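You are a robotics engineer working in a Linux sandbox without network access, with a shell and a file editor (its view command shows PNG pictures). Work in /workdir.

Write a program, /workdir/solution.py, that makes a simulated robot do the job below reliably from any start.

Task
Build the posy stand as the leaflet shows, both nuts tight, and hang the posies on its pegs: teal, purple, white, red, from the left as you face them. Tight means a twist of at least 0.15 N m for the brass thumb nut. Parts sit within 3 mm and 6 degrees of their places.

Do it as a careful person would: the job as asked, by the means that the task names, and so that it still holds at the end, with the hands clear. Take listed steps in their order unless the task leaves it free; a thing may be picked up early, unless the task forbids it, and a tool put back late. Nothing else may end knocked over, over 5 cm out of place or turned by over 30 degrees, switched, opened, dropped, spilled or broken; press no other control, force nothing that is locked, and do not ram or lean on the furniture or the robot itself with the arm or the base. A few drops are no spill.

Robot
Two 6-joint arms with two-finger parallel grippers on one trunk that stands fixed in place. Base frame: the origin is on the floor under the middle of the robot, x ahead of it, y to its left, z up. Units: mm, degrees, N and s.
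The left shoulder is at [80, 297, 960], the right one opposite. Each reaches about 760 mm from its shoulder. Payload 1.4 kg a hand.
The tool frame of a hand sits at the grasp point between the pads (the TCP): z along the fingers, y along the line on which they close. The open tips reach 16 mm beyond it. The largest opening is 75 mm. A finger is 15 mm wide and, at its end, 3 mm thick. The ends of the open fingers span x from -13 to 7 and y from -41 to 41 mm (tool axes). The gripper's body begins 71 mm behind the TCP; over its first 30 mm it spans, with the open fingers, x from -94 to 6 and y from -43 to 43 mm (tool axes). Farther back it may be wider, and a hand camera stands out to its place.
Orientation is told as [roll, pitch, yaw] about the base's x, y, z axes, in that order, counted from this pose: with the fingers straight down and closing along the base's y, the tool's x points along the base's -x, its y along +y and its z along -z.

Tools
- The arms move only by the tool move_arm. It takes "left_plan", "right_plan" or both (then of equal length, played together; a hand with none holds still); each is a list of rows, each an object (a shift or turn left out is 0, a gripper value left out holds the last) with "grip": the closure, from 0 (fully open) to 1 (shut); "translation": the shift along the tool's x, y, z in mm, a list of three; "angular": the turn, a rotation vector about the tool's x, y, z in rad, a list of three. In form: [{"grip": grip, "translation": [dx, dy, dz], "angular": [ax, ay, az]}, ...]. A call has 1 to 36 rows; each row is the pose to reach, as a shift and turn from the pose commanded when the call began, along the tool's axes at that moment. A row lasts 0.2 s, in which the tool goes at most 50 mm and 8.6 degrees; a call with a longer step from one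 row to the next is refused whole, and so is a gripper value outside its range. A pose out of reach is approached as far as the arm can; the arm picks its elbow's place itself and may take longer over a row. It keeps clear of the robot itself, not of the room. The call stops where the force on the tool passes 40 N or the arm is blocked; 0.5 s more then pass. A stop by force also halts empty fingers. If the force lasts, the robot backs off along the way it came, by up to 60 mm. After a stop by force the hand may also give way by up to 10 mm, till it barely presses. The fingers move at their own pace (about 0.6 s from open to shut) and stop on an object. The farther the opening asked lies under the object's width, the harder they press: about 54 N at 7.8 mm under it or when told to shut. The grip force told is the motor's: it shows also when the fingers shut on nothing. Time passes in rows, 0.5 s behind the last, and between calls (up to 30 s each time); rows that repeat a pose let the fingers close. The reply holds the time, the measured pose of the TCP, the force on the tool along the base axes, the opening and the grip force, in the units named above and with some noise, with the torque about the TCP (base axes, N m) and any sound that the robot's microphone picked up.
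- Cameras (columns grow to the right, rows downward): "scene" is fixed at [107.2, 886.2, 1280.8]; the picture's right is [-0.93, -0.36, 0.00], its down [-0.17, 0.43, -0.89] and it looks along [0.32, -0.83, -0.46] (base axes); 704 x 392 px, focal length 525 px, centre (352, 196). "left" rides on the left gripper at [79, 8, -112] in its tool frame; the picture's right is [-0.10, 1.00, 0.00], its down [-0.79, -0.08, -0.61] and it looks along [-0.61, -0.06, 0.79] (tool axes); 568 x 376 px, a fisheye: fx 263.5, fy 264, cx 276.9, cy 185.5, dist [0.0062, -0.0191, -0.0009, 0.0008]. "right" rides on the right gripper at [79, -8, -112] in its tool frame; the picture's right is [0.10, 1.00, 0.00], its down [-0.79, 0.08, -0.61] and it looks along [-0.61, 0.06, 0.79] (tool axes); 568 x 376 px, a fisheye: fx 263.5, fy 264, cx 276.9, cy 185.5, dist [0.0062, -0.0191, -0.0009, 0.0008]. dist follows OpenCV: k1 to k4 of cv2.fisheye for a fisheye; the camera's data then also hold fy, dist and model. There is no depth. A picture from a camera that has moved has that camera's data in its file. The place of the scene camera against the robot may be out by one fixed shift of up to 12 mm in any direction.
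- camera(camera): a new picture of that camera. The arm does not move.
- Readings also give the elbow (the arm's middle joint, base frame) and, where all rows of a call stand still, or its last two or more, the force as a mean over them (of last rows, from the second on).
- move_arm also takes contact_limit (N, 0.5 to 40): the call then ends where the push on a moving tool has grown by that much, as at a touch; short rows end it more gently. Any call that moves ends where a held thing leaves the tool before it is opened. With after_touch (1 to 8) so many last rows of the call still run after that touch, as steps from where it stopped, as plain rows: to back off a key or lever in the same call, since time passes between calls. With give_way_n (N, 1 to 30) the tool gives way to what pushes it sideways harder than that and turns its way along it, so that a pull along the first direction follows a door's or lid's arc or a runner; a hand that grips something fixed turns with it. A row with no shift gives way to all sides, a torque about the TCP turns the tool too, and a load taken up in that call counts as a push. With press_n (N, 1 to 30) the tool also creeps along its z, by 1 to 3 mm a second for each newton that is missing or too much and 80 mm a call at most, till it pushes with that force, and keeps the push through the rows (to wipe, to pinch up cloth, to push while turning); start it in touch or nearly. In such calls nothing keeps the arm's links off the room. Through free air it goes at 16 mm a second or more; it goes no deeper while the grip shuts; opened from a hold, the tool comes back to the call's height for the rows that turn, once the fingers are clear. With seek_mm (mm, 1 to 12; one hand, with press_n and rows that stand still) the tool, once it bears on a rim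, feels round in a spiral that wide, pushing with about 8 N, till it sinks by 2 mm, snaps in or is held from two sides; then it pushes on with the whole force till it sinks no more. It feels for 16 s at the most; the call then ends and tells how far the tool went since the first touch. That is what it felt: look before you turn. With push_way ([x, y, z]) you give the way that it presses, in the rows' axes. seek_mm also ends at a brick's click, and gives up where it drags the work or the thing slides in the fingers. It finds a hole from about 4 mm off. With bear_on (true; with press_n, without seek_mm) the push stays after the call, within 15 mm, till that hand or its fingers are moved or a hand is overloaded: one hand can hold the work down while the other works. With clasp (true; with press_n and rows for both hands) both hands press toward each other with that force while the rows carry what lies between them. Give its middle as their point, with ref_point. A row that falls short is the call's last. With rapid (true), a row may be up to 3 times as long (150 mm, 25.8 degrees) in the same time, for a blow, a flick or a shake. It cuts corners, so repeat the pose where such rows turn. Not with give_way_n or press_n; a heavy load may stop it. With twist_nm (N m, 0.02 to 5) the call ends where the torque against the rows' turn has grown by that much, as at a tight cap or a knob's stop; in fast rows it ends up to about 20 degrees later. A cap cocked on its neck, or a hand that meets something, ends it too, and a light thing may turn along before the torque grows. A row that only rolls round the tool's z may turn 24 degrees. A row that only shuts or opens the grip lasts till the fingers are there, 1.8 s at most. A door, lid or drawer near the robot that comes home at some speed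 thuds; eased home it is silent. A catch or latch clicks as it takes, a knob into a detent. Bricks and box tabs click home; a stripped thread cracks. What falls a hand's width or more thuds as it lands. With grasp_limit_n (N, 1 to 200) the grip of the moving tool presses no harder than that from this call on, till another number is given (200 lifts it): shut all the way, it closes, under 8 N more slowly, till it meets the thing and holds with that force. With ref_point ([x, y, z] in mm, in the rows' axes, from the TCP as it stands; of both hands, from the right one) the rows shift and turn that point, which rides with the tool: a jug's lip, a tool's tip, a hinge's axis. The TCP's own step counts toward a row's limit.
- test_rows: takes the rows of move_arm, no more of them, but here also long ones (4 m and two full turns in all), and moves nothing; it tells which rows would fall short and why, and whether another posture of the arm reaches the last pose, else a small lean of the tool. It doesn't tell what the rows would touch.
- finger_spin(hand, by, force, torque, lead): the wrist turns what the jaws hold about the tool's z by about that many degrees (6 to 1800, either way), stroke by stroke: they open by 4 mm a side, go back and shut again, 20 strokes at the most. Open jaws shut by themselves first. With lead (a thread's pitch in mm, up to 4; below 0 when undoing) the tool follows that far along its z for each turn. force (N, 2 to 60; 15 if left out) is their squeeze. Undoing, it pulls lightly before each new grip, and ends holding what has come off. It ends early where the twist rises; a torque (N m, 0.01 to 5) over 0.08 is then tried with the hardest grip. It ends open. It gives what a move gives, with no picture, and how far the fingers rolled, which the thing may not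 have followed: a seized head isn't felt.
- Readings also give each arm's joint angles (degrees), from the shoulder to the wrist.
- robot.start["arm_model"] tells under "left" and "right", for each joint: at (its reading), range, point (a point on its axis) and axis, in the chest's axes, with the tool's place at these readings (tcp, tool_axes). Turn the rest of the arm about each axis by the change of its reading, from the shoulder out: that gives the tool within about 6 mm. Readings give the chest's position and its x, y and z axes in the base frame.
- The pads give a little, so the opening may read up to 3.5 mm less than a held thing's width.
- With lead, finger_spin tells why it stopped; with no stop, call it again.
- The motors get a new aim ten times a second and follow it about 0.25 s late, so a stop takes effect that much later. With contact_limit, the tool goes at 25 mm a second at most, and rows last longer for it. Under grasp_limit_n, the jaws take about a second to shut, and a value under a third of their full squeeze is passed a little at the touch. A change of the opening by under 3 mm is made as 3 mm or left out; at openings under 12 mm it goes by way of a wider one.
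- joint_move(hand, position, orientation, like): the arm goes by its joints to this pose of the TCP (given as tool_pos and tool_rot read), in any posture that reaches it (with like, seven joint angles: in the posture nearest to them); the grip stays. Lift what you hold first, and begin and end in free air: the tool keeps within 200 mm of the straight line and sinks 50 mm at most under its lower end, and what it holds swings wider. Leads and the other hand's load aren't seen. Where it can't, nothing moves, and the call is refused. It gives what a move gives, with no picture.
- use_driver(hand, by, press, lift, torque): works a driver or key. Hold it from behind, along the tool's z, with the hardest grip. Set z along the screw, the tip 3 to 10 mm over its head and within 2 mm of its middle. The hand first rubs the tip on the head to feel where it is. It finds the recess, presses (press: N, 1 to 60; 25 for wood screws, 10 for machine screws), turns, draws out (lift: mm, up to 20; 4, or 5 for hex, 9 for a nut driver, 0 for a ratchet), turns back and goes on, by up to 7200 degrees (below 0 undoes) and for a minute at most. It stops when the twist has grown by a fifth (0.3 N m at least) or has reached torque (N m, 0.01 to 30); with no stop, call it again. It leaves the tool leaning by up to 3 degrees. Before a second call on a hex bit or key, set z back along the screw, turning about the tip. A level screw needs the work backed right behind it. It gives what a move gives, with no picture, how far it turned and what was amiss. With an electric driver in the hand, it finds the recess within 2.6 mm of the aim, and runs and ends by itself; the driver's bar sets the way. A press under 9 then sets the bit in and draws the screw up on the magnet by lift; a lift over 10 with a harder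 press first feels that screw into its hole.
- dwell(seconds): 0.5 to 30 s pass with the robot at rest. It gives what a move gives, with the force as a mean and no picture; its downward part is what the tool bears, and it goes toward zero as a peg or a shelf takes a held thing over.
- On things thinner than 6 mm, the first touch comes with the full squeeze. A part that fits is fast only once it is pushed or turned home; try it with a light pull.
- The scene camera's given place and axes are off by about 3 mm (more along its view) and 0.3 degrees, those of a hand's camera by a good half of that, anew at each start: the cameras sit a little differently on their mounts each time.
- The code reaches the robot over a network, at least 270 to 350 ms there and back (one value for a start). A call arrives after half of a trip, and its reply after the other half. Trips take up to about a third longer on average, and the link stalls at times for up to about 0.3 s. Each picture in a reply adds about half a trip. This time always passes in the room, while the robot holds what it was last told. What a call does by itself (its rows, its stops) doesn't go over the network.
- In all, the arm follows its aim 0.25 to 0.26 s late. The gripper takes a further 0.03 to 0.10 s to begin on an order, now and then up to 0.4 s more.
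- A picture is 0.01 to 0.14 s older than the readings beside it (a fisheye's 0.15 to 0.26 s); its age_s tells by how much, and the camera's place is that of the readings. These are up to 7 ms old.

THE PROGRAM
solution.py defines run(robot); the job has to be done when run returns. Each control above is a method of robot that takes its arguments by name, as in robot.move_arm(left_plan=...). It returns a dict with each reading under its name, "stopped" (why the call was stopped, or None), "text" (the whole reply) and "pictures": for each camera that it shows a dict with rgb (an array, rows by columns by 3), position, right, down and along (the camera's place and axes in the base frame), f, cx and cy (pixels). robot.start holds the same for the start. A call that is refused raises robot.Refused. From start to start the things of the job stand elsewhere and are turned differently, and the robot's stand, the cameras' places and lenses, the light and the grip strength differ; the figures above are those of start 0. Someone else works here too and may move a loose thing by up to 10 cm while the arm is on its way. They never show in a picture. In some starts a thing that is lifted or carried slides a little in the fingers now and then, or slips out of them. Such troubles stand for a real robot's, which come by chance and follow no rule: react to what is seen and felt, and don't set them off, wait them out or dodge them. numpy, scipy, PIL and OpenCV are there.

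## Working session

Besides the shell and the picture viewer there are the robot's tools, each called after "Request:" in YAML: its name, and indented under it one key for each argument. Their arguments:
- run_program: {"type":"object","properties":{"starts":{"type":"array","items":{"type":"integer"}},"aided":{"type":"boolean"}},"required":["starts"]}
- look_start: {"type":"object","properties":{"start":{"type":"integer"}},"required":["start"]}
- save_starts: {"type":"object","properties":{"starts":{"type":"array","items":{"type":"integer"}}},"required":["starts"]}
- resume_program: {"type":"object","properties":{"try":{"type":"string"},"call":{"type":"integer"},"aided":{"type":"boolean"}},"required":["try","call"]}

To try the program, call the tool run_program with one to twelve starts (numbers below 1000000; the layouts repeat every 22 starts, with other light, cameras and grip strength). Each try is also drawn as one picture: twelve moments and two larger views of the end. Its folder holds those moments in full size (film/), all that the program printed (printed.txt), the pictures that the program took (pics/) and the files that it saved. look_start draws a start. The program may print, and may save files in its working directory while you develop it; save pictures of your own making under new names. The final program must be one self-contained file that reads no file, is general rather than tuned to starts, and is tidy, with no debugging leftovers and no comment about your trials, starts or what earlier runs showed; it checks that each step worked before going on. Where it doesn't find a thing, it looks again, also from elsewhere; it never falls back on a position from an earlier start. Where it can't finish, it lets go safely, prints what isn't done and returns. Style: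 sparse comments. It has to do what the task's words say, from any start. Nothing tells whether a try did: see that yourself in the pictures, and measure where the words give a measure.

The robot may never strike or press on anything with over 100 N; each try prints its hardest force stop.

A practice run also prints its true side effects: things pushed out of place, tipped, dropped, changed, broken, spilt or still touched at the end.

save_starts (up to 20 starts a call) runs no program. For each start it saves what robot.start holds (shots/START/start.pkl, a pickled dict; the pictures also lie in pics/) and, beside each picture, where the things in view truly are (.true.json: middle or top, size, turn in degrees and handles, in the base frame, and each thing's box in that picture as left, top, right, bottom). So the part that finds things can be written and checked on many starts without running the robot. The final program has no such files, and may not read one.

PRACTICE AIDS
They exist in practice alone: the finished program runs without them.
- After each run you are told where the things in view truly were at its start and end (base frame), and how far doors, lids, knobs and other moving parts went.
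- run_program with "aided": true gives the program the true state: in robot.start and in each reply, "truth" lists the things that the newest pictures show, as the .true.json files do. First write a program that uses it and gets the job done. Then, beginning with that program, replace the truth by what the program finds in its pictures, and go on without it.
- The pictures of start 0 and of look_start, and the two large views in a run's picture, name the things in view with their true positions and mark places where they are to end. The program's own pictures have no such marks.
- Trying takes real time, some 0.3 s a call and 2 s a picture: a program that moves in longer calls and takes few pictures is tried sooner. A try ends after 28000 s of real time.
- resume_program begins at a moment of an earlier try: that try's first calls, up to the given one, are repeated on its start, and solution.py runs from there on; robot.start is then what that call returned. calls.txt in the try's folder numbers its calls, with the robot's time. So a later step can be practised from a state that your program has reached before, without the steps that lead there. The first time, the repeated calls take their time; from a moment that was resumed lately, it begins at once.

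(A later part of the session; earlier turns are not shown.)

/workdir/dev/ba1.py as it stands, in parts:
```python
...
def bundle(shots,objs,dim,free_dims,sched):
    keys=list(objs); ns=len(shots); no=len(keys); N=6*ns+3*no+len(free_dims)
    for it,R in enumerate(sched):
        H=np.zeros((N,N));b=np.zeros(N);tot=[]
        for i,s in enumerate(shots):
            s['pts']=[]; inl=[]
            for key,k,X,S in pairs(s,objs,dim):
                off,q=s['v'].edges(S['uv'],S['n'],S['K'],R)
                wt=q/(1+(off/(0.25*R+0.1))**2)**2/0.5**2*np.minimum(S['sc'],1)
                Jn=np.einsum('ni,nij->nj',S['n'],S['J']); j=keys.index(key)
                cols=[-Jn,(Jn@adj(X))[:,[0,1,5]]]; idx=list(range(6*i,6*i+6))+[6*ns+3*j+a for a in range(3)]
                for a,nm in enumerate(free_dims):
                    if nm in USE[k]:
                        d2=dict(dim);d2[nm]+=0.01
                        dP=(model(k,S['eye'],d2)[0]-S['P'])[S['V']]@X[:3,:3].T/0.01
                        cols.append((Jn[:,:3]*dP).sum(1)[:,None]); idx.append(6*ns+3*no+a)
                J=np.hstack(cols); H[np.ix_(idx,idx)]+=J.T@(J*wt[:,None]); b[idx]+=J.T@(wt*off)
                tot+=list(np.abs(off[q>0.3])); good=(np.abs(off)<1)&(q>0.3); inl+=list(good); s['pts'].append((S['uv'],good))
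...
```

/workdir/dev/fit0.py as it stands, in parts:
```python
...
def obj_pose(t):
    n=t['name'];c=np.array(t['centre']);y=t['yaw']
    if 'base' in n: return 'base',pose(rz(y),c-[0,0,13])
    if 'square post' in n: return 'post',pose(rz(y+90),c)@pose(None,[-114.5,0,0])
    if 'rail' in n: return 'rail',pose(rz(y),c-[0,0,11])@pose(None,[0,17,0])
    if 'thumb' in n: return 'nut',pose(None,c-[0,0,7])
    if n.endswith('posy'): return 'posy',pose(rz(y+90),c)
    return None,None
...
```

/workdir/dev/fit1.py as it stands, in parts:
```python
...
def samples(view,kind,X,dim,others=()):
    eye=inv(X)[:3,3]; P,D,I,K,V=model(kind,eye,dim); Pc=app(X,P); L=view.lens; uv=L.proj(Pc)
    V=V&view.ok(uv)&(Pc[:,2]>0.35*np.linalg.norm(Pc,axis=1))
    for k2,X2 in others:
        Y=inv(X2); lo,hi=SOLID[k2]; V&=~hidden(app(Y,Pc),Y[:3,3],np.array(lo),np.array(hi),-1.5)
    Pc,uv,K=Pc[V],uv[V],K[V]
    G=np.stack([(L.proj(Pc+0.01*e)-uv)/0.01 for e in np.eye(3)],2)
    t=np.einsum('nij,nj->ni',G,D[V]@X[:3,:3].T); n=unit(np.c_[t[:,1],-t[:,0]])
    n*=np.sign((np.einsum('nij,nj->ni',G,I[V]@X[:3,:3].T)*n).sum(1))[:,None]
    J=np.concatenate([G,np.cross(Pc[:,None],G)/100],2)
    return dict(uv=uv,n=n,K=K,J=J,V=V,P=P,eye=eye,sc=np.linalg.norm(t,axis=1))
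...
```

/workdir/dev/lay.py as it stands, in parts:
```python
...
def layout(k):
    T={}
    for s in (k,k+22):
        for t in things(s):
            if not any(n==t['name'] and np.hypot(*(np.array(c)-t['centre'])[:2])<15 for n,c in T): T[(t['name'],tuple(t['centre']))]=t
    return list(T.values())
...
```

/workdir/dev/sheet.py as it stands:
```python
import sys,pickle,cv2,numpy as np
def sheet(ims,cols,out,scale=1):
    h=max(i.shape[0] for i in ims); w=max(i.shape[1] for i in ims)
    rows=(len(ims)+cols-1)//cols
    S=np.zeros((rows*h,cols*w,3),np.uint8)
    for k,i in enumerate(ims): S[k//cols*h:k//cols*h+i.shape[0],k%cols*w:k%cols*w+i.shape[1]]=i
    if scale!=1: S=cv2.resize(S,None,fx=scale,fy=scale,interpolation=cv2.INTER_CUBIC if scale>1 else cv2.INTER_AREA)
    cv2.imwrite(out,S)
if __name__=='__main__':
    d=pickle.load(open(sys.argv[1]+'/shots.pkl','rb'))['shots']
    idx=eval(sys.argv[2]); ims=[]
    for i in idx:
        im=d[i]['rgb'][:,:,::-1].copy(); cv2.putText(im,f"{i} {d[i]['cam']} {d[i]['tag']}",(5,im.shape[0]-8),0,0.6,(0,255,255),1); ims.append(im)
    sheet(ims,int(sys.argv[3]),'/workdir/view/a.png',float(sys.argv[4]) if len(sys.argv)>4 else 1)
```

View /workdir/view/a.png

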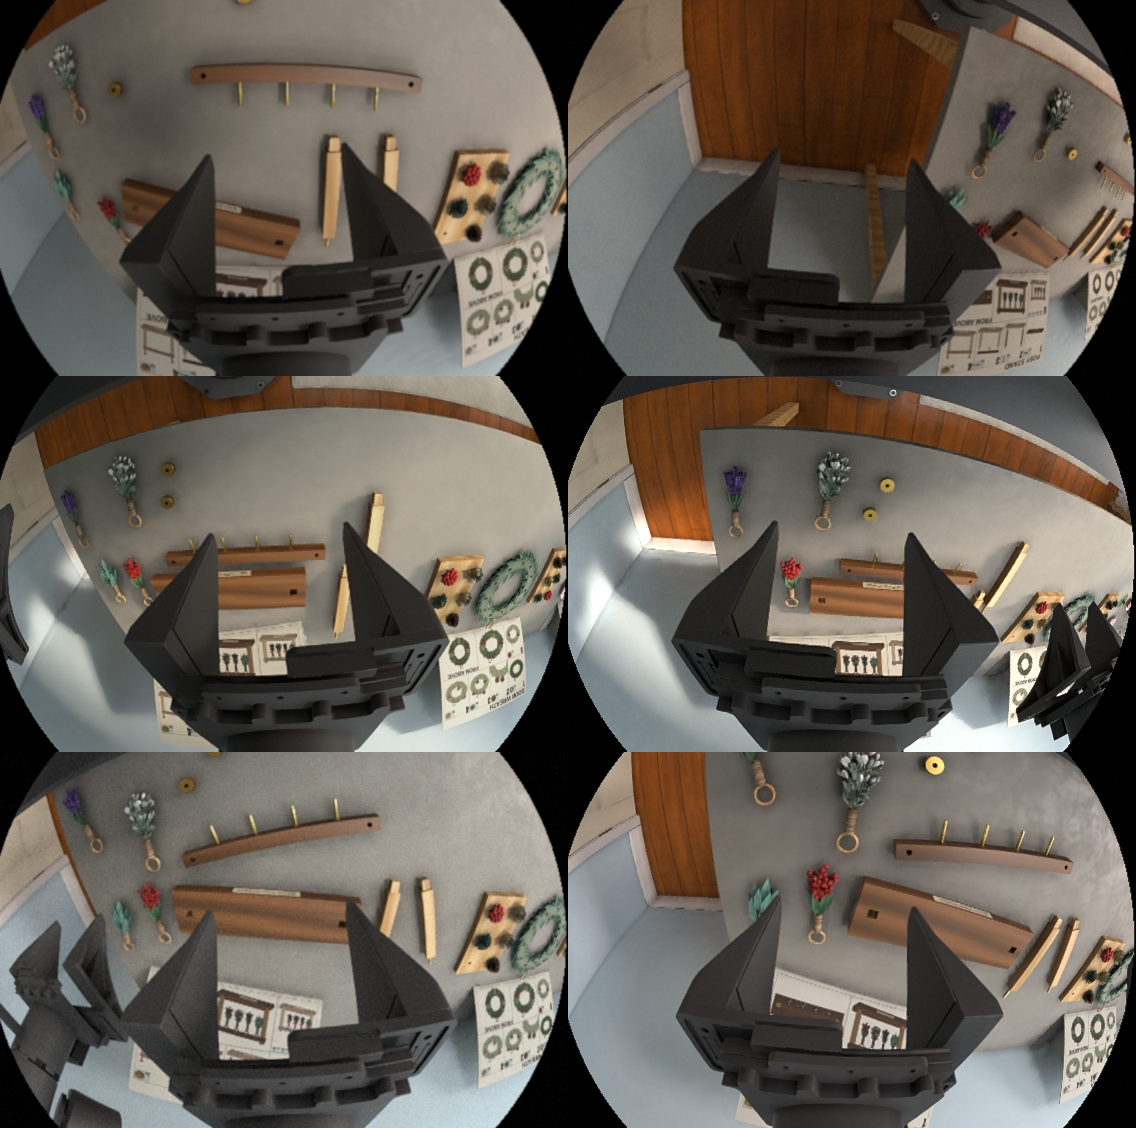

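```bash
cd /workdir/dev/src; cat > a_geometry.py <<'E'
"""Builds the posy stand and hangs the posies on it.

Edge models of the parts are fitted to the hand cameras' pictures. One Kalman filter holds the
parts' poses and the arms' calibration, and all moves are planned on that estimate.
Lengths are in mm; poses are 4x4 matrices, singly or in stacks.
"""
from itertools import product
from types import SimpleNamespace

import cv2
import numpy as np
from numpy.linalg import inv, norm
from scipy.spatial.transform import Rotation

X, Y, Z = np.eye(3)
DEG = np.pi / 180
TABLE = 740.0


# Geometry

def unit(v):
    return v / np.maximum(norm(v, axis=-1, keepdims=True), 1e-12)


def pose(R=np.eye(3), p=(0, 0, 0)):
    T = np.tile(np.eye(4), np.broadcast_shapes(np.shape(R)[:-2], np.shape(p)[:-1]) + (1, 1))
    T[..., :3, :3], T[..., :3, 3] = R, p
    return T


def shift(x=0.0, y=0.0, z=0.0):
    return pose(p=np.stack(np.broadcast_arrays(x, y, z), -1))


def spin(axis, degrees):
    K, a = np.cross(np.eye(3), axis), np.asarray(degrees)[..., None, None] * DEG
    return pose(np.eye(3) + np.sin(a) * K + (1 - np.cos(a)) * (K @ K))


def about(point, axis, degrees):
    return pose(p=point) @ spin(axis, degrees) @ pose(p=-np.asarray(point))


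def place(T):
    return T[..., :3, 3]


def carry(T, points):
    origin = place(T)[..., None, :] if np.ndim(points) > 1 else place(T)
    return np.asarray(points, float) @ np.swapaxes(T[..., :3, :3], -1, -2) + origin


def nudge(d):
    d = np.array(d, float)
    return pose(Rotation.from_rotvec(d[..., 3:]).as_matrix(), d[..., :3])


def nudge_of(T):
    return np.concatenate([place(T), Rotation.from_matrix(T[..., :3, :3]).as_rotvec()], -1)


def twists(T):
    """Maps small motions in the frame T to twists about the world's origin."""
    A = np.zeros((6, 6))
    A[:3, :3] = A[3:, 3:] = T[:3, :3]
    A[:3, 3:] = np.cross(place(T), T[:3, :3].T).T
    return A


def blend(A, B, shares):
    return A @ nudge(np.multiply.outer(shares, nudge_of(inv(A) @ B)))


def gap(A, B):
    """Distance and angle in degrees between two poses."""
    d = nudge_of(inv(A) @ B)
    return norm(d[..., :3], axis=-1), norm(d[..., 3:], axis=-1) / DEG


def yaw_of(T):
    return np.arctan2(T[..., 1, 0], T[..., 0, 0]) / DEG


def wrap(degrees, period=360.0):
    return (degrees + period / 2) % period - period / 2


def hand_pose(p, yaw=0.0, pitch=0.0, roll=0.0):
    return pose(p=p) @ spin(Z, yaw) @ spin(Y, pitch) @ spin(X, roll) @ spin(Y, 180)


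def scatter(mm, degrees):
    return np.r_[np.broadcast_to(mm, 3), np.broadcast_to(degrees, 3) * DEG]


def grid(*axes):
    return np.array(list(product(*axes)), float)


def box(lo, hi):
    return np.array([lo, hi], float)


def corners(bounds):
    return grid(*bounds.T)


def box_distance(points, bounds):
    d = np.maximum(bounds[0] - points, points - bounds[1])
    return norm(np.maximum(d, 0), axis=-1) + np.minimum(d.max(-1), 0)


def crosses(starts, ends, bounds, grow=0.0):
    step = ends - starts
    step = np.where(np.abs(step) < 1e-9, 1e-9, step)
    a, b = (bounds[0] - grow - starts) / step, (bounds[1] + grow - starts) / step
    enter, leave = np.minimum(a, b).max(-1), np.maximum(a, b).min(-1)
    return (enter < leave) & (leave > 0) & (enter < 1)


class Chain:
    """Kinematics of one arm: base yaw, shoulder, elbow, wrist pitch, wrist yaw, roll."""
    LINKS = np.array([[0, 0, 0], [20, 0, 0], [0, 0, 264], [245, 0, 60], [74, 0, 0], [0, 0, 0]], float)
    AXES = np.array([Z, Y, Y, Y, Z, X])
    TOOL = shift(166.25, 0, -44) @ spin(Y, 90)
    LOW = np.array([-140, -88, -88, -88, -88, -118]) * DEG
    HIGH = np.array([140, 118, 85, 88, 88, 118]) * DEG
    MASSES = ((1, (0, 0, 132), 1.4), (2, (122, 0, 30), 1.0), (3, (37, 0, 0), 0.45),
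              (4, (36, 0, 0), 0.4), (6, (-40, 0, -90), 0.7))
    STIFFNESS = np.array([80, 80, 80, 10, 10, 10]) * 1e3

    def __init__(self, root):
        self.root = np.array(root, float)

    def frames(self, q):
        T, out = pose(p=self.root), []
        for i, (link, axis) in enumerate(zip(self.LINKS, self.AXES)):
            T = T @ pose(p=link) @ spin(axis, q[..., i] / DEG)
            out.append(T)
        return np.array(out + [T @ self.TOOL])

    def tool(self, q):
        return self.frames(q)[6]

    def screws(self, frames):
        axes = np.einsum("nij,nj->ni", frames[:6, :3, :3], self.AXES)
        return np.r_[np.cross(place(frames[:6]), axes).T, axes.T]

    def torques(self, frames, point, force):
        return self.screws(frames).T @ np.r_[force, np.cross(point, force)]

    def weights(self, q):
        """Gravity's torque on each joint in N m."""
        frames = self.frames(q)
        return sum(self.torques(frames, carry(frames[link], p), -9.81e-3 * kg * Z) * (np.arange(6) <= link)
                   for link, p, kg in self.MASSES)

    def solve(self, T):
        """Joint angles for a tool pose, and the room to the nearest limit in degrees."""
        w = carry(T, (-44, 0, -166.25)) - self.root
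        yaw = np.arctan2(w[..., 1], w[..., 0])
        R = spin(Z, -yaw / DEG) @ T
        dip = np.arctan2(-R[..., 2, 2], R[..., 0, 2])
        bend = np.arcsin(np.clip(R[..., 1, 2], -1, 1))
        s, c = np.sin(dip), np.cos(dip)
        roll = np.arctan2(s * R[..., 0, 1] + c * R[..., 2, 1], -s * R[..., 0, 0] - c * R[..., 2, 0])
        r, h = np.hypot(w[..., 0], w[..., 1]) - 20 - 74 * c, w[..., 2] + 74 * s
        upper, fore, d = 264.0, np.hypot(245, 60), np.hypot(r, h)
        at_shoulder = np.arccos(np.clip((upper ** 2 + d * d - fore ** 2) / (2 * upper * d), -1, 1))
        at_elbow = np.arccos(np.clip((upper ** 2 + fore ** 2 - d * d) / (2 * upper * fore), -1, 1))
        shoulder = np.arctan2(r, h) - at_shoulder
        elbow = np.pi / 2 - at_elbow + np.arctan2(60, 245)
        q = np.stack([yaw, shoulder, elbow, dip - shoulder - elbow, bend, roll], -1)
        room = np.minimum(q - self.LOW, self.HIGH - q).min(-1) / DEG
        return q, np.minimum(room, (upper + fore - 4 - d) / 2)
E
cat > b_shapes.py <<'E'


# Shapes

RIM, CREASE, HOLE = range(3)
SPAN, BASE_TOP, RAIL_TOP, NUT_TOP = 135.0, 26.0, 22.0, 14.0
TENON, SHOULDER, STUD_TIP = 19.5, 194.4, 229.5
PEGS = (-90.0, -30.0, 30.0, 90.0)
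PEG_ROOT, PEG_TIP = np.array([0, -11, 11.0]), np.array([0, -44, 17.6])
RING, RING_RADIUS, RING_WIRE = 53.6, 12.3, 1.9
COLOURS = ("teal", "purple", "white", "red")


class Outline:
    """Points on a part's edges as seen from an eye, with their tangent and inward directions."""

    def __init__(self, eye):
        self.eye, self.rows, self.blocks = eye, [], []

    def add(self, points, steps, inward, sort, seen=True):
        columns = [np.broadcast_to(v, points.shape) for v in (points, steps, inward)]
        self.rows.append(np.column_stack(columns + [np.full(len(points), sort)])
                         [np.broadcast_to(seen, len(points))])

    def line(self, p, q, inward, sort, count):
        pad = min(0.25, 3 / norm(q - p))
        self.add(p + np.outer(np.linspace(pad, 1 - pad, count), q - p), (q - p) / count, inward, sort)

    def block(self, bounds, counts, open_end=None):
        self.blocks.append(bounds)
        for a, i, j in product(range(3), (0, 1), (0, 1)):
            b, c = (a + 1) % 3, (a + 2) % 3
            p = bounds[0].copy()
            p[b], p[c] = bounds[i, b], bounds[j, c]
            q = p.copy()
            q[a] = bounds[1, a]
            faces = np.eye(3)[[b, c]] * [[2 * i - 1], [2 * j - 1]]
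            facing = faces @ unit(self.eye - (p + q) / 2)
            if facing.max() > 0 and not 0 < facing.min() < 0.12 and not p[0] == q[0] == open_end:
                self.line(p, q, -faces.sum(0), CREASE if facing.min() > 0 else RIM, counts[a])

    def circle(self, count):
        a = np.arange(count) * 2 * np.pi / count
        out = np.c_[np.cos(a), np.sin(a), 0 * a]
        return out, np.cross(Z, out) * 2 * np.pi / count

    def bore(self, centre, radius):
        out, steps = self.circle(8)
        self.add(centre + radius * out, radius * steps, -out, HOLE, self.eye[2] > centre[2] + 0.3 * norm(self.eye - centre))

    def rod(self, p, q, radius, count, tip=True):
        along = unit(q - p)
        side = unit(np.cross(along, self.eye - p))
        for s in (-1, 1):
            self.line(p + s * radius * side, q + s * radius * side, -s * side, RIM, count)
        if tip:
            facing = along @ unit(self.eye - q)
            far = unit(np.cross(side, along)) * -np.sign(facing * (np.cross(side, along) @ (self.eye - q)))
            self.add((q + 0.7 * radius * far)[None], 2 * radius * side, -along, RIM, abs(facing) < 0.8)

    def result(self):
        rows = np.vstack(self.rows)
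        for bounds in self.blocks:
            rows = rows[~crosses(rows[:, :3], self.eye, bounds, -0.3)]
        return rows[:, :3], rows[:, 3:6], rows[:, 6:9], rows[:, 9].astype(int)


def draw_base(o):
    o.block(BASE.solids[0], (30, 10, 3))
    square = 7.3 * np.array([[-1, -1, 0], [1, -1, 0], [1, 1, 0], [-1, 1, 0]])
    for x, i in product((-SPAN, SPAN), range(4)):
        centre, p, q = np.array([x, 0, BASE_TOP]), square[i - 1], square[i]
        if o.eye[2] > BASE_TOP + 0.15 * norm(o.eye - centre):
            o.line(centre + p, centre + q, -p - q, HOLE, 3)


def draw_post(o):
    o.block(POST.solids[0], (22, 5, 5))
    o.block(POST.solids[1], (4, 3, 3), open_end=TENON)
    o.rod(SHOULDER * X, STUD_TIP * X, 3.0, 6)


def draw_rail(o):
    o.block(RAIL.solids[0], (30, 4, 4))
    for x in (-SPAN, SPAN):
        o.bore(np.array([x, 0, RAIL_TOP]), 3.6)
    for x in PEGS:
        o.rod(PEG_ROOT + x * X, PEG_TIP + x * X, 2.0, 4)


def draw_nut(o):
    radius = 11.6
    out, steps = o.circle(24)
    front = out @ o.eye > radius
    for z, facing in ((NUT_TOP, o.eye[2] > NUT_TOP), (0, o.eye[2] < 0)):
        o.add(radius * out + z * Z, radius * steps, -out if facing else (NUT_TOP / 2 - z) * Z, RIM, front != facing)
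    if norm(o.eye[:2]) > 0.4 * abs(o.eye[2]):
        o.rod(0 * Z, NUT_TOP * Z, radius, 4, tip=False)
    o.bore(NUT_TOP * Z, 2.75)


def draw_posy(o):
    out, steps = o.circle(20)
    points = RING * X + RING_RADIUS * out
    side = unit(np.cross(steps, o.eye - points))
    for s in (-1, 1):
        o.add(points + s * RING_WIRE * side, RING_RADIUS * steps, -s * side, RIM, out[:, 0] > -0.7)
    o.rod(10 * X, 38 * X, 6.0, 7, tip=False)


def shape(name, draw, rest, width, solids, extras=()):
    """rest is the origin's height when it lies; extras are the thin or loose bits around the solids."""
    return SimpleNamespace(name=name, draw=draw, rest=rest, width=width, solids=solids,
                           boxes=list(solids) + list(extras))


BASE = shape("base", draw_base, 0, 90, [box((-160, -45, 0), (160, 45, BASE_TOP))])
POST = shape("post", draw_post, 11, 22,
             [box((TENON, -11, -11), (SHOULDER, 11, 11)), box((0, -7, -7), (TENON, 7, 7))],
             [box((SHOULDER, -3, -3), (STUD_TIP, 3, 3))])
RAIL = shape("rail", draw_rail, 0, 22, [box((-152, -11, 0), (152, 11, RAIL_TOP))],
             [box((x - 2, -44, 9), (x + 2, -11, 20)) for x in PEGS])
NUT = shape("nut", draw_nut, 0, 23, [box((-10.5, -10.5, 0), (10.5, 10.5, NUT_TOP))])
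POSY = shape("posy", draw_posy, 11, 12, [box((-69, -22, -11), (-15, 22, 11)), box((-15, -12, -9), (6, 12, 9))],
             [box((6, -6, -6), (40, 6, 6)), box((40, -14, -2), (68, 14, 2))])

# A finger's sections: z, its back edge's x, its thickness.
FINGER = np.array([[16, -8, 3], [8, -13, 3.5], [-2, -20, 5], [-12, -27, 7], [-27, -36, 14],
                   [-43, -45, 20], [-55, -53, 24], [-68, -60, 24]])
PALM = grid(np.linspace(-94, 6, 5), np.linspace(-46, 46, 7), (-61, -80, -101))
# Balls round the rest of the arm: frame, centre, radius.
BALLS = np.array([[1, 0, 0, z, 48] for z in (0, 65, 130, 195, 264)]
                 + [[2, x, 0, 60, 42] for x in (50, 100, 150, 200, 245)]
                 + [[3, 70, 0, z, 42] for z in (0, 40)]
                 + [[6, -44, 0, z, 36] for z in (-120, -150)]
                 + [[6, x, 0, -118, 9] for x in (10, 30, 50)] + [[6, 82, 0, -118, 24]], float)


def finger(side, opening, sections=FINGER):
    return np.array([[x, side * (opening / 2 + y), z] for z, back, thick in sections
                     for x in (6, (6 + back) / 2, back) for y in (0, thick)])
E
cat > c_vision.py <<'E'


# Pictures

def sample(image, uv):
    flat = uv.reshape(len(uv), -1, 2).astype(np.float32)
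    values = cv2.remap(image, flat, None, cv2.INTER_LINEAR, borderMode=cv2.BORDER_REPLICATE)
    return values.reshape(uv.shape[:-1] + image.shape[2:])


def ramp(value, low, high):
    return np.clip((value - low) / (high - low), 0, 1)


def warmth(rgb):
    return (rgb[..., 0] - rgb[..., 2]) / (rgb[..., 0] + rgb[..., 2] + 20)


def balanced(rgb):
    """Takes out the colour cast, so that the table is grey."""
    tones = cv2.blur(rgb, (5, 5))[::4, ::4].reshape(-1, 3)
    tones = tones[(tones.min(1) > 70) & (tones.max(1) < 240)]
    tints, cast = np.log(tones / tones.mean(1, keepdims=True)), np.zeros(3)
    for radius in (0.2, 0.1, 0.05, 0.04):
        near = norm(tints - cast, axis=1) < radius
        if near.sum() > 50:
            cast = np.median(tints[near], 0)
    return rgb / np.exp(cast).astype(np.float32)


class View:
    """One fisheye picture, with the distance at which the robot itself blocks each pixel."""

    def __init__(self, picture):
        self.focal = np.array([picture["f"], picture["fy"]])
        self.centre, self.dist = np.array([picture["cx"], picture["cy"]]), picture["dist"]
        self.rgb = cv2.GaussianBlur(balanced(picture["rgb"].astype(np.float32)), (0, 0), 0.5)
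        self.wood = ramp(warmth(self.rgb), 0.03, 0.11).astype(np.float32)
        self.size = np.array(self.wood.shape[::-1])
        rows, columns = np.indices(self.wood.shape)
        inside = np.hypot(columns - self.centre[0], rows - self.centre[1]) < 1.05 * self.focal[0]
        inside[:4] = inside[-4:] = inside[:, :4] = inside[:, -4:] = False
        self.free = np.where(inside, 1e4, 0).astype(np.float32)

    def project(self, points):
        r = np.maximum(np.hypot(points[..., 0], points[..., 1]), 1e-9)
        angle = np.arctan2(r, points[..., 2])
        bent = angle * np.polyval(np.r_[self.dist[::-1], 1], np.minimum(angle, 1.5) ** 2)
        return points[..., :2] * (bent / r)[..., None] * self.focal + self.centre

    def block(self, points, margin):
        ahead = points[points[:, 2] > 0]
        if len(ahead) > 2:
            hull, mask = cv2.convexHull(np.int32(self.project(ahead).round())), np.zeros(self.free.shape, np.uint8)
            cv2.fillConvexPoly(mask, hull, 1)
            cv2.polylines(mask, [hull], True, 1, 2 * margin + 1)
            np.minimum(self.free, norm(ahead, axis=1).min(), out=self.free, where=mask > 0)

    def shows(self, points):
        pixel = np.clip(self.project(points).round().astype(int), 0, self.size - 1)
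        return norm(points, axis=-1) < self.free[pixel[..., 1], pixel[..., 0]]

    def edges(self, uv, normal, sort, reach):
        """Offset along each inward normal to the likeliest edge of its sort, and that edge's quality."""
        t, side = np.arange(-reach - 2, reach + 2.01, 0.5), normal[:, None, ::-1] * [-1, 1]
        line = uv[:, None] + t[:, None] * normal[:, None]
        rgb = sum(sample(self.rgb, line + k * side) for k in (-1, 0, 1)) / 3
        light, t = rgb.mean(2), t[4:-4]
        level = light.mean(1, keepdims=True) + 20

        def rise(a, k):
            return a[:, 4 + k:a.shape[1] - 4 + k] - a[:, 4 - k:a.shape[1] - 4 - k]

        step = np.hypot(rise(light, 1), 1.5 * rise(rgb[..., 0] - rgb[..., 2], 1)) / level
        gate = np.choose(sort[:, None], [0.15 + ramp(rise(warmth(rgb), 3), 0, 0.08), 0.6,
                                         0.05 + ramp(-rise(light, 3) / level, 0, 0.15)])
        peak = np.zeros(step.shape, bool)
        peak[:, 1:-1] = (step[:, 1:-1] >= step[:, :-2]) & (step[:, 1:-1] > step[:, 2:])
        quality = ramp(step, 0, 0.08) * gate * peak
        merit = quality * (0.6 + np.minimum(step, 0.3)) * np.exp(-0.5 * (t / (0.8 * reach)) ** 2)
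        row, i = np.arange(len(uv)), np.clip(merit.argmax(1), 1, len(t) - 2)
        a, b, c = step[row, i - 1], step[row, i], step[row, i + 1]
        return t[i] + np.clip(0.25 * (a - c) / np.minimum(a - 2 * b + c, -1e-9), -0.5, 0.5), quality[row, i]


def trace(view, kind, T, others):
    """The visible edge points of a part at the pose T in the camera's frame."""
    outline = Outline(place(inv(T)))
    kind.draw(outline)
    local, steps, inward, sort = outline.result()
    points = carry(T, local)
    seen = view.shows(points)
    for other, U in others:
        start, eye = carry(inv(U), points), place(inv(U))
        for bounds in other.solids:
            seen &= ~crosses(start, eye, bounds, 0.7)
            sort[(sort == RIM) & crosses(start, 5 * start - 4 * eye, bounds, 1.5)] = CREASE
    if seen.sum() < 8:
        return None
    local, points, uv = local[seen], points[seen], view.project(points[seen])
    slope = np.stack([view.project(points + 0.01 * axis) - uv for axis in T[:3, :3].T], 2) / 0.01
    tangent = np.einsum("nij,nj->ni", slope, steps[seen])
    normal = unit(tangent[:, ::-1] * [1, -1])
    normal *= np.where(np.einsum("ni,nij,nj->n", normal, slope, inward[seen]) < 0, -1, 1)[:, None]
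    motion = np.concatenate([slope, np.cross(local[:, None], slope)], 2)
    return SimpleNamespace(uv=uv, normal=normal, sort=sort[seen], motion=motion, share=seen.mean(),
                           across=np.einsum("ni,nij->nj", normal, motion),
                           weight=np.minimum(norm(tangent, axis=1) / 2.5, 1))


def rough_fit(view, edge, root, widths, rng, count=700):
    """Anneals a swarm of poses drawn from the prior toward the rim of the wood or brass."""
    rim = edge.sort == RIM
    uv, normal, weight = edge.uv[rim], edge.normal[rim], edge.weight[rim] / edge.weight[rim].sum()
    motion = (edge.motion[rim] @ root).reshape(-1, 6)
    best, spread = np.zeros((1, 6)), np.eye(6)
    for width in widths:
        wood = cv2.GaussianBlur(view.wood, (0, 0), 0.7 * width)
        swarm = best[rng.integers(len(best), size=count)] + rng.standard_normal((count, 6)) @ spread.T
        swarm[:len(best)] = best
        at = uv + (swarm @ motion.T).reshape(count, -1, 2)
        merit = (sample(wood, at + width * normal) - sample(wood, at - width * normal)) @ weight
        best = swarm[np.argsort(0.004 * (swarm ** 2).sum(1) - merit)[:25]]
        spread = np.linalg.cholesky(inv(motion.T @ motion / len(uv) / (0.6 * width) ** 2 + 4 * np.eye(6)))
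    return root @ best[0]


def fit(view, kind, T, prior, others, rng):
    """Fits a part's edges near the pose T. Gives the pose, what it tells, and how well it matches."""
    edge = trace(view, kind, T, others)
    if edge is None:
        return None
    root, d, reaches = np.linalg.cholesky(prior), np.zeros(6), (3, 2.5, 2, 2)
    doubt = np.percentile(norm(edge.across @ root, axis=1), 90)
    if doubt > 1.5 and (edge.sort == RIM).sum() >= 8:
        d = rough_fit(view, edge, root, [w for w in (7, 5, 3.5, 2.5, 1.7, 1.2, 1) if w < 1.3 * doubt], rng)
    if doubt > 4:
        reaches = (6, 4) + reaches
    for reach in reaches:
        U = T @ nudge(d)
        edge = trace(view, kind, U, others)
        if edge is None:
            return None
        offset, quality = view.edges(edge.uv, edge.normal, edge.sort, reach)
        # The last unknown is a common swelling of the rim by blur.
        A = np.c_[edge.across, edge.sort == RIM]
        known = np.diag([0.0] * 6 + [1 / 0.25 ** 2])
        step = np.zeros(7)
        for scale in (0.6 * reach, 0.4 * reach, 0.3 * reach):
            w = edge.weight * quality / (1 + ((offset - A @ step) / scale) ** 2) ** 2 / 0.5 ** 2
            info, pull = (A.T * w) @ A + known, (A.T * w) @ offset
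            step = np.linalg.solve(info + np.pad(inv(prior), (0, 1)), pull - np.r_[inv(prior) @ d, 0])
        d = d + step[:6]
    hit = (np.abs(offset - A @ step) < 1.0) * ramp(quality, 0.2, 0.5)
    counted = edge.weight * np.where(edge.sort == CREASE, 0.3, 1)
    swell = info[:6, 6] / info[6, 6]
    return SimpleNamespace(pose=U, info=info[:6, :6] - np.outer(swell, info[6, :6]), pull=pull[:6] - swell * pull[6],
                           match=hit @ counted / counted.sum(), support=hit @ edge.weight, share=edge.share,
                           surprise=d @ inv(prior) @ d, edge=edge, hit=hit)
E
cat > d_filter.py <<'E'


# Estimation

class Filter:
    def __init__(self):
        self.x, self.P = np.zeros(0), np.zeros((0, 0))

    def add(self, deviation, mean=0.0):
        block = slice(len(self.x), len(self.x) + len(deviation))
        self.x, self.P = np.pad(self.x, (0, len(deviation))), np.pad(self.P, (0, len(deviation)))
        self.x[block], self.P[block, block] = mean, np.diag(np.square(deviation))
        return block

    def loosen(self, block, deviation, keep=1.0):
        self.x[block] *= keep
        self.P[block] *= keep
        self.P[:, block] *= keep
        self.P[block, block] += np.diag(np.square(deviation))

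    def between(self, a, b):
        """b's pose in the frame of a (None: the world), and its slope in b's frame."""
        A, slope_a = a.locate() if a else (np.eye(4), 0)
        B, slope_b = b.locate()
        return inv(A) @ B, twists(inv(B)) @ (slope_b - slope_a)

    def doubt(self, a, b):
        T, H = self.between(a, b)
        return T, H @ self.P @ H.T + np.diag(scatter(0.02, 0.01) ** 2)

    def learn(self, a, b, T, info, pull=0.0):
        start = self.x.copy()
        for _ in range(2):
            now, H = self.between(a, b)
            gain = self.P @ H.T @ inv(np.eye(6) + info @ H @ self.P @ H.T)
            self.x = start + gain @ (pull + info @ (H @ (self.x - start) - nudge_of(inv(T) @ now)))
        self.P -= gain @ info @ H @ self.P
        self.P = (self.P + self.P.T) / 2

    def insist(self, a, b, T, deviation):
        self.learn(a, b, T, np.diag(1 / np.square(deviation)))


class Body:
    """A pose in the filter, riding on a parent (None: the world)."""

    def __init__(self, state, parent, local, deviation):
        self.state, self.parent, self.local = state, parent, local
        self.block = state.add(deviation)

    def locate(self):
        T, H = self.parent.locate() if self.parent else (np.eye(4), np.zeros((6, len(self.state.x))))
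        T = T @ self.local @ nudge(self.state.x[self.block])
        H[:, self.block] += twists(T)
        return T, H

    @property
    def pose(self):
        return self.locate()[0]

    def reset(self, parent, local, deviation):
        self.parent, self.local = parent, local
        self.state.loosen(self.block, deviation, keep=0.0)

    def loosen(self, deviation):
        self.state.loosen(self.block, deviation)

    def attach(self, parent):
        state = self.state
        self.local, H = state.between(parent, self)
        F = np.eye(len(state.x))
        F[self.block] = H
        self.parent, state.x[self.block], state.P = parent, 0, F @ state.P @ F.T


class Part(Body):
    def __init__(self, state, kind, name):
        super().__init__(state, None, np.eye(4), np.ones(6))
        self.kind, self.name, self.known, self.fixed, self.match = kind, name, False, False, 0.0

    def flatness(self):
        return (0.8, 2.0) if self.kind is POSY else (0.15, 0.1)

    def lay(self, T, mm, degrees):
        """Starts afresh from a place on the table."""
        height, tilt = self.flatness()
        self.reset(None, lying(self.kind, T), scatter((mm, mm, height), (tilt, tilt, degrees)))
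        self.known = True


def lying(kind, T):
    return shift(T[0, 3], T[1, 3], TABLE + kind.rest) @ spin(Z, yaw_of(T))


def camera_pose(picture):
    u, _, v = np.linalg.svd(np.array([picture["right"], picture["down"], picture["along"]]).T)
    return pose(u @ v, picture["position"])


class Arm:
    """Where an arm truly is: its readings, corrected by the calibration in the filter."""
    STRAY = scatter(0.7, 0.13)

    def __init__(self, state, name, side, start):
        self.state, self.name, self.side, self.chain = state, name, side, Chain((60, 300 * side, 960))
        self.offsets = state.add(np.array([2, 2, 2, 2.5, 2.5, 2.5]) * DEG, np.array([0, 1.3, 0, 0, 0, 0]) * DEG)
        self.flex = state.add(np.array([1e-3, 0.03, 0.03, 0.25, 0.3, 0.4]) * DEG,
                              np.array([0, 0.035, 0.01, 0.4, 0.6, 0.3]) * DEG)
        self.stand = state.add(scatter((7, 4, 4), (0.4, 0.7, 0.1)), scatter(0, (0, -1.3, 0)))
        self.stray = state.add(self.STRAY)
        self.aim = self.reading(start)
        self.q, self.opening, self.held = self.chain.solve(self.aim)[0], start[name + "_gripper_width"], None
        self.camera = Body(state, self, inv(self.aim) @ camera_pose(start["pictures"][name]), scatter(1.5, 0.2))

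    def reading(self, reply):
        return hand_pose(reply[self.name + "_tool_pos"], *reply[self.name + "_tool_rot"][::-1])

    def follow(self, T):
        q = self.chain.solve(T)[0]
        travel = norm(q - self.q)
        keep = np.exp(-travel / 0.6 - 0.015 * (travel > 0.004))
        self.state.loosen(self.stray, self.STRAY * np.sqrt(1 - keep ** 2), keep)
        self.q = q

    def frames(self, q, load=None):
        x, root = self.state.x, pose(p=self.chain.root)
        load = self.chain.weights(q.reshape(-1, 6)[-1]) if load is None else load
        frames = root @ nudge(x[self.stand]) @ inv(root) @ self.chain.frames(q + x[self.offsets] + x[self.flex] * load)
        frames[6] = frames[6] @ nudge(x[self.stray])
        return frames

    def locate(self):
        load = self.chain.weights(self.q)
        frames, H = self.frames(self.q, load), np.zeros((6, len(self.state.x)))
        H[:, self.offsets] = self.chain.screws(frames)
        H[:, self.flex] = H[:, self.offsets] * load
        H[:, self.stand], H[:, self.stray] = twists(pose(p=self.chain.root)), twists(frames[6])
        return frames[6], H

    @property
    def pose(self):
        return self.frames(self.q)[6]

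    def joints(self, T):
        """The joint readings at which the tool truly is at T, and the room to the limits."""
        guess = T
        for _ in range(3):
            q = self.chain.solve(guess)[0]
            guess = self.chain.tool(q) @ inv(self.frames(q)[6]) @ T
        q, room = self.chain.solve(guess)
        return q, np.where(norm(place(self.frames(q)[6] - T), axis=-1) < 3, room, -9)

    def pieces(self):
        """Convex clouds of points that cover the arm."""
        frames = self.frames(self.q)
        hand = [finger(s, self.opening, part) for s in (-1, 1) for part in (FINGER[:4], FINGER[3:])] + [PALM]
        ball = unit(grid(*[(-1, 0, 1)] * 3))
        return ([carry(frames[6], cloud) for cloud in hand],
                [carry(frames[int(b[0])], b[1:4] + b[4] * ball) for b in BALLS])
E
cd ..; cat > build.py <<'E'
import glob,sys
def source(): return ''.join(open(f).read() for f in sorted(glob.glob('/workdir/dev/src/[a-z]_*.py')))
def load():
    import types
    open('/workdir/dev/posy.py','w').write(source())
if __name__=='__main__':
    load()
    if len(sys.argv)>1: open('/workdir/solution.py','w').write(source())
E
python3 build.py; python3 - <<'E'
from posy import *
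import pickle,time
S=pickle.load(open('../shots/3/start.pkl','rb')); F=Filter(); a=Arm(F,'left',1,S)
print(a.q/DEG,S['left_joint angles'],a.chain.weights(a.q)); t=time.time()
for _ in range(100): a.locate()
print((time.time()-t)/100)
T=hand_pose((400,200,800),-20,-30); q,r=a.joints(T); print(gap(a.frames(q)[6],T),r)
Ts=hand_pose(np.random.rand(1000,3)*100+(400,200,800),np.random.rand(1000)*40,-30); t=time.time(); q,r=a.joints(Ts); print(time.time()-t,np.percentile(gap(a.frames(q)[6],Ts)[0],[50,90]))
E
```

```text
[-27.37504039  10.55408671  -8.19912659  87.81948228  -0.31554681
 -27.37508363] [27.4, 10.6, 0.0, 81.8, 87.8, 89.7, 27.4] [ 0.00000000e+00  6.47993132e+00  4.93824673e+00 -2.93444177e-02
  1.62915501e-02  9.58798988e-05]
0.0016588878631591797
(np.float64(3.991112666973766e-06), np.float64(8.870998859571594e-07)) 42.22504474474254
0.03453707695007324 [3.71896519e-06 3.79822842e-06]
```

```bash
cd /workdir/dev/src; cat > e_search.py <<'E'


# Finding things afresh

CELL = 3.0


def template(kind, yaw):
    """Weights on the table's grid: positive on the part's wood or brass, negative around it."""
    reach = int(np.abs(kind.boxes).max() / CELL) + 9
    ticks = np.arange(-reach, reach + 1) * CELL
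    p = carry(spin(Z, -yaw), grid(ticks, ticks, [0]))[:, :2]
    away = np.min([box_distance(p, b[:, :2]) for b in kind.boxes], 0)
    core, band = np.min([box_distance(p, b[:, :2]) for b in kind.solids], 0) < -2, (away > 7) & (away < 19)
    if kind is POSY:
        ring = np.hypot(p[:, 0] - RING, p[:, 1])
        core = (box_distance(p, box((12, -4), (40, 4))) < 0) | (np.abs(ring - RING_RADIUS) < 2)
        band = (band & (p[:, 0] > 10)) | (ring < 6)
    return (core / core.sum() - band / band.sum()).reshape(len(ticks), -1).astype(np.float32)


def candidates(view, camera, kind, area, count):
    """Poses on the table within the area where the picture, seen from above, looks like the part."""
    margin = np.abs(kind.boxes).max() + 25
    xs, ys = (np.arange(lo - margin, hi + margin, CELL) for lo, hi in area.T)
    cells = grid(xs, ys, [TABLE + 13]).reshape(len(xs), len(ys), 3)
    points = carry(inv(camera), cells)
    rgb = sample(view.rgb, view.project(points))
    seen = view.shows(points) & (camera[2, 3] - TABLE > 0.35 * norm(points, axis=-1))
    wood = ramp(warmth(rgb), 0.03, 0.11)
    if kind in (POST, RAIL) and (seen & (wood < 0.5)).any():
        pale = ramp(rgb[..., 0] / np.median(rgb[seen & (wood < 0.5), 0]), 0.9, 1.4)
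        wood = wood * (0.5 + 0.5 * (pale if kind is POST else 1 - pale))
    wood = np.where(seen, wood, 0.3).astype(np.float32)
    yaws = {"nut": [0], "base": range(0, 180, 4), "rail": range(0, 180, 3),
            "post": range(0, 360, 4), "posy": range(0, 360, 8)}[kind.name]
    merits = np.array([cv2.filter2D(wood, -1, template(kind, yaw)) for yaw in yaws])
    best = np.where(box_distance(cells[..., :2], area) < 0, merits.max(0), 0)
    for _ in range(count):
        i, j = np.unravel_index(best.argmax(), best.shape)
        if best[i, j] < 0.3:
            return
        T = shift(xs[i], ys[j], TABLE + kind.rest) @ spin(Z, yaws[merits[:, i, j].argmax()])
        middle = np.mean(kind.solids[0], 0)
        yield [T, T @ about(middle, Z, 180)] if kind in (POST, RAIL) else [T]
        best[box_distance(carry(inv(T), cells)[..., :2], 0.6 * np.abs(kind.boxes).max((0, 1))[:2] * [[-1], [1]]) < 14] = 0


def tones(view, T, points, others=()):
    points = carry(T, points)
    seen = view.shows(points)
    for other, U in others:
        seen &= ~crosses(carry(inv(U), points), place(inv(U)), other.solids[0], 1)
    return sample(view.rgb, view.project(points[None]))[0][seen] if seen.mean() > 0.6 else None


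def label_side(view, T, others):
    """+1 where the base's -y face bears the label, -1 where the other does, 0 where it can't be told."""
    eye = place(inv(T))
    side = -np.sign(eye[1])
    middle, ends = (tones(view, T, grid(xs, [-45 * side], (12, 15, 18)), others)
                    for xs in (np.arange(-36, 37, 4), (-110, -100, -90, -80, 80, 90, 100, 110)))
    if middle is None or ends is None or abs(eye[1]) - 45 < 0.3 * norm(eye):
        return 0
    contrast = np.percentile(middle[:, 2], 70) / np.percentile(ends[:, 2], 70)
    return side if contrast > 1.8 else -side if contrast < 1.4 else 0


def posy_colour(view, T):
    rgb = tones(view, T, grid(np.arange(-62, -22, 2), np.arange(-12, 13, 2), [6]))
    if rgb is None:
        return None
    r, g, b = rgb.T + 8
    shares = {"red": np.mean((r > 1.7 * g) & (g < 1.25 * b)), "purple": np.mean((b > 1.25 * g) & (r > 0.98 * g)),
              "teal": np.mean((g > 1.18 * r) & (b > 1.12 * r) & (b < 1.15 * g))}
    colour = max(shares, key=shares.get)
    if shares[colour] > 0.25:
        return colour
    return "white" if shares[colour] < 0.15 and g.std() > 0.15 * g.mean() and np.mean(r > 1.25 * b) < 0.25 else None


class World:
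    """The arms and the parts, kept up to date from pictures."""
    AREA = box((150, -450), (780, 520))

    def __init__(self, start):
        self.state, self.rng = Filter(), np.random.default_rng(0)
        self.left, self.right = self.arms = [Arm(self.state, *a, start) for a in (("left", 1), ("right", -1))]
        self.base, self.rail = Part(self.state, BASE, "base"), Part(self.state, RAIL, "rail")
        self.posts = [Part(self.state, POST, "post") for _ in range(2)]
        self.nuts = [Part(self.state, NUT, "nut") for _ in range(2)]
        self.posies = [Part(self.state, POSY, colour) for colour in COLOURS]
        self.parts = [self.base, self.rail] + self.posts + self.posies + self.nuts

    def other(self, arm):
        return self.right if arm is self.left else self.left

    def view(self, arm, picture):
        arm.follow(camera_pose(picture) @ inv(arm.camera.local))
        view, to_camera = View(picture), inv(arm.camera.pose)
        for owner in self.arms:
            hand, rest = owner.pieces()
            for cloud in hand + (rest[-6:-4] if owner is arm else rest):
                view.block(carry(to_camera, cloud), 3)
        return view

    def around(self, arm, part):
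        to_camera = inv(arm.camera.pose)
        return [(p.kind, to_camera @ p.pose) for p in self.parts if p.known and p is not part]

    def accept(self, arm, part, found):
        # Errors of the models and the lens limit what one picture can tell.
        floor = np.diag(scatter(0.08 + 4e-4 * norm(place(found.pose)), 0.06) ** 2)
        soften = inv(np.eye(6) + found.info @ floor)
        self.state.learn(arm.camera, part, found.pose, soften @ found.info, soften @ found.pull)

    def measure(self, view, arm, part):
        """True where the part is seen as expected, False where it should show but doesn't, else None."""
        T, prior = self.state.doubt(arm.camera, part)
        found = fit(view, part.kind, T, prior, self.around(arm, part), self.rng)
        if found is None or found.edge.weight.sum() < 8:
            return None
        part.match = found.match
        if found.match > 0.6 and found.surprise < 40:
            self.accept(arm, part, found)
            return True
        return False if found.share > 0.5 else None

    def search(self, view, arm, parts, area):
        """Looks within the area for these parts of one kind, and takes up those that it finds."""
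        kind, wanted = parts[0].kind, list(parts)
        others = [p for p in self.parts if p.known and p not in parts]
        taken = [(p.kind, p.pose) for p in others]
        for choices in candidates(view, arm.camera.pose, kind, area, 8):
            middle = carry(choices[0], np.mean(kind.boxes[-1 if kind is POSY else 0], 0))
            if not wanted or any(box_distance(carry(inv(U), middle), b) < 3 for k, U in taken for b in k.boxes):
                continue
            to_camera = inv(arm.camera.pose)
            prior = self.state.doubt(arm.camera, arm)[1] * 0 + np.diag(scatter((6, 6, 8), (2, 2, 4)) ** 2)
            around = [(k, to_camera @ U) for k, U in taken]
            fits = [fit(view, kind, to_camera @ T, prior, around, self.rng) for T in choices]
            fits = sorted((f for f in fits if f), key=lambda f: -f.match)
            if len(fits) < len(choices) or fits[0].match < 0.72 or fits[0].share < 0.75 or fits[0].support < 14:
                continue
            if len(fits) > 1 and fits[0].match < fits[1].match + 0.04:
                continue
            T, part = inv(to_camera) @ fits[0].pose, wanted[0]
            if kind is BASE:
                side = label_side(view, fits[0].pose, around)
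                T, part = T @ spin(Z, 90 - 90 * side), part if side else None
            if kind is POSY:
                colour = posy_colour(view, fits[0].pose)
                part = next((p for p in wanted if p.name == colour), None)
            if part:
                part.lay(T, 40, 15)
                found = fit(view, kind, to_camera @ T, prior, around, self.rng)
                self.accept(arm, part, found)
                wanted.remove(part)
                taken.append((kind, part.pose))
        return not wanted

    def observe(self, view, arm):
        """Updates all known parts and looks for the missing ones. Gives the outcome for each."""
        seen = {}
        for part in self.parts:
            if part.known:
                seen[part] = self.measure(view, arm, part)
        for kind in (RAIL, BASE, POST, POSY, NUT):
            missing = [p for p in self.parts if p.kind is kind and not p.known]
            if missing:
                self.search(view, arm, missing, self.AREA)
                seen.update((p, True) for p in missing if p.known)
        return seen
E
cd ..; cat > dv.py <<'E'
from posy import *
import pickle,json,glob
np.set_printoptions(precision=2,suppress=True,linewidth=190)
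def true_pose(t):
    n=t['name'];c=np.array(t['centre']);y=t['yaw']
    if 'stand base' in n: return 'base',pose(p=c-[0,0,13])@spin(Z,y)
    if 'square post' in n: return 'post',pose(p=c)@spin(Z,y+90)@shift(-114.5)
    if 'peg rail' in n: return 'rail',pose(p=c-[0,0,11])@spin(Z,y)@shift(0,17)
    if 'thumb' in n: return 'nut',pose(p=c-[0,0,7])
    if n.endswith(' posy'): return n.split()[0],pose(p=c)@spin(Z,y+90)
    return None,None
def truths(things): return [(k,T) for k,T in map(true_pose,things) if k]
def errors(w,tr):
    out=[]
    for p in w.parts:
        c=[T for k,T in tr if k==p.name]
        if not p.known: out.append((p.name,None)); continue
        if not c: out.append((p.name,'?')); continue
        P=p.pose; T=min(c,key=lambda T:norm(place(T-P)))
        out.append((p.name,np.r_[place(P-T)[:2],0 if p.kind is NUT else wrap(yaw_of(P)-yaw_of(T))]))
    return out
def overlay(w,arm,view,rgb,sc=2,parts=None):
    im=cv2.resize(rgb[:,:,::-1].copy(),None,fx=sc,fy=sc,interpolation=cv2.INTER_CUBIC)
    m=cv2.resize((view.free<9e3).astype(np.uint8),None,fx=sc,fy=sc,interpolation=cv2.INTER_NEAREST)
    cv2.drawContours(im,cv2.findContours(m,cv2.RETR_LIST,cv2.CHAIN_APPROX_NONE)[0],-1,(255,128,0),1)
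    for p in parts or w.parts:
        if not p.known: continue
        e=trace(view,p.kind,inv(arm.camera.pose)@p.pose,w.around(arm,p))
        if e is None: continue
        off,q=view.edges(e.uv,e.normal,e.sort,2)
        for uv,o,k in zip(e.uv,off,q):
            cv2.circle(im,tuple(np.int32(((uv+.5)*sc-.5)*16)),20,(0,255,0) if abs(o)<1 and k>0.3 else (0,0,255),-1,cv2.LINE_AA,4)
    return im
E
cat > t6.py <<'E'
from dv import *
import sys,time
from lay import layout
from sheet import sheet
ims=[]
for s in eval(sys.argv[1]):
    S=pickle.load(open(f'../shots/{s}/start.pkl','rb')); w=World(S); t=time.time()
    for arm in w.arms:
        v=w.view(arm,S['pictures'][arm.name]); w.observe(v,arm)
        ims.append(overlay(w,arm,v,S['pictures'][arm.name]['rgb'],1.5))
    E=errors(w,truths(layout(s%22)))
    print(s,f'{time.time()-t:.1f}s',' '.join(n+('-' if e is None else '?' if isinstance(e,str) else '' if norm(e[:2])<35 and abs(e[2])<8 else 'BAD'+str(e)) for n,e in E))
sheet(ims[:6],2,'../view/a.png')
E
python3 build.py; python3 t6.py "range(22)"
```

```text
0 16.4s base- rail post post teal- purple white red- nut nut-
1 12.8s base rail post post teal purple white red nut nut-
2 13.3s base- rail post post teal- purple white red nut nut-
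3 13.1s base- rail post post- teal- purple white red nut nut
4 14.1s base- rail post post teal- purple white red nut nut-
5 11.3s base rail post post teal purple white red nut nut
6 14.6s base- rail post post- teal- purple white red- nut nut
7 20.4s base- rail post post teal- purple white red- nut nut
8 15.1s base- rail post post teal- purple white red nut nut
9 9.4s base rail post post teal purple- white- red nut- nut-
10 18.4s base- rail- post post- teal purple white red nut- nut-
11 15.3s base- rail post post teal- purple white red nut nut
12 10.9s base rail post post teal purple white red nut nut-
13 16.0s base- rail post post- teal- purple white red- nut nut-
14 12.9s base rail post post teal- purple white red- nut nut
15 14.5s base- rail post post teal- purple white red nut nut
16 15.4s base- rail post post teal- purple white red nut nut-
17 17.5s base- rail- post post- teal- purple white red- nut nut
18 17.2s base- rail post post teal- purple white red nut nut
19 20.3s base rail post post- teal- purple white red- nut nut
20 13.5s base- rail post post teal purple white red nut nut
21 17.9s base- rail post post- teal- purple white red nut nut
```

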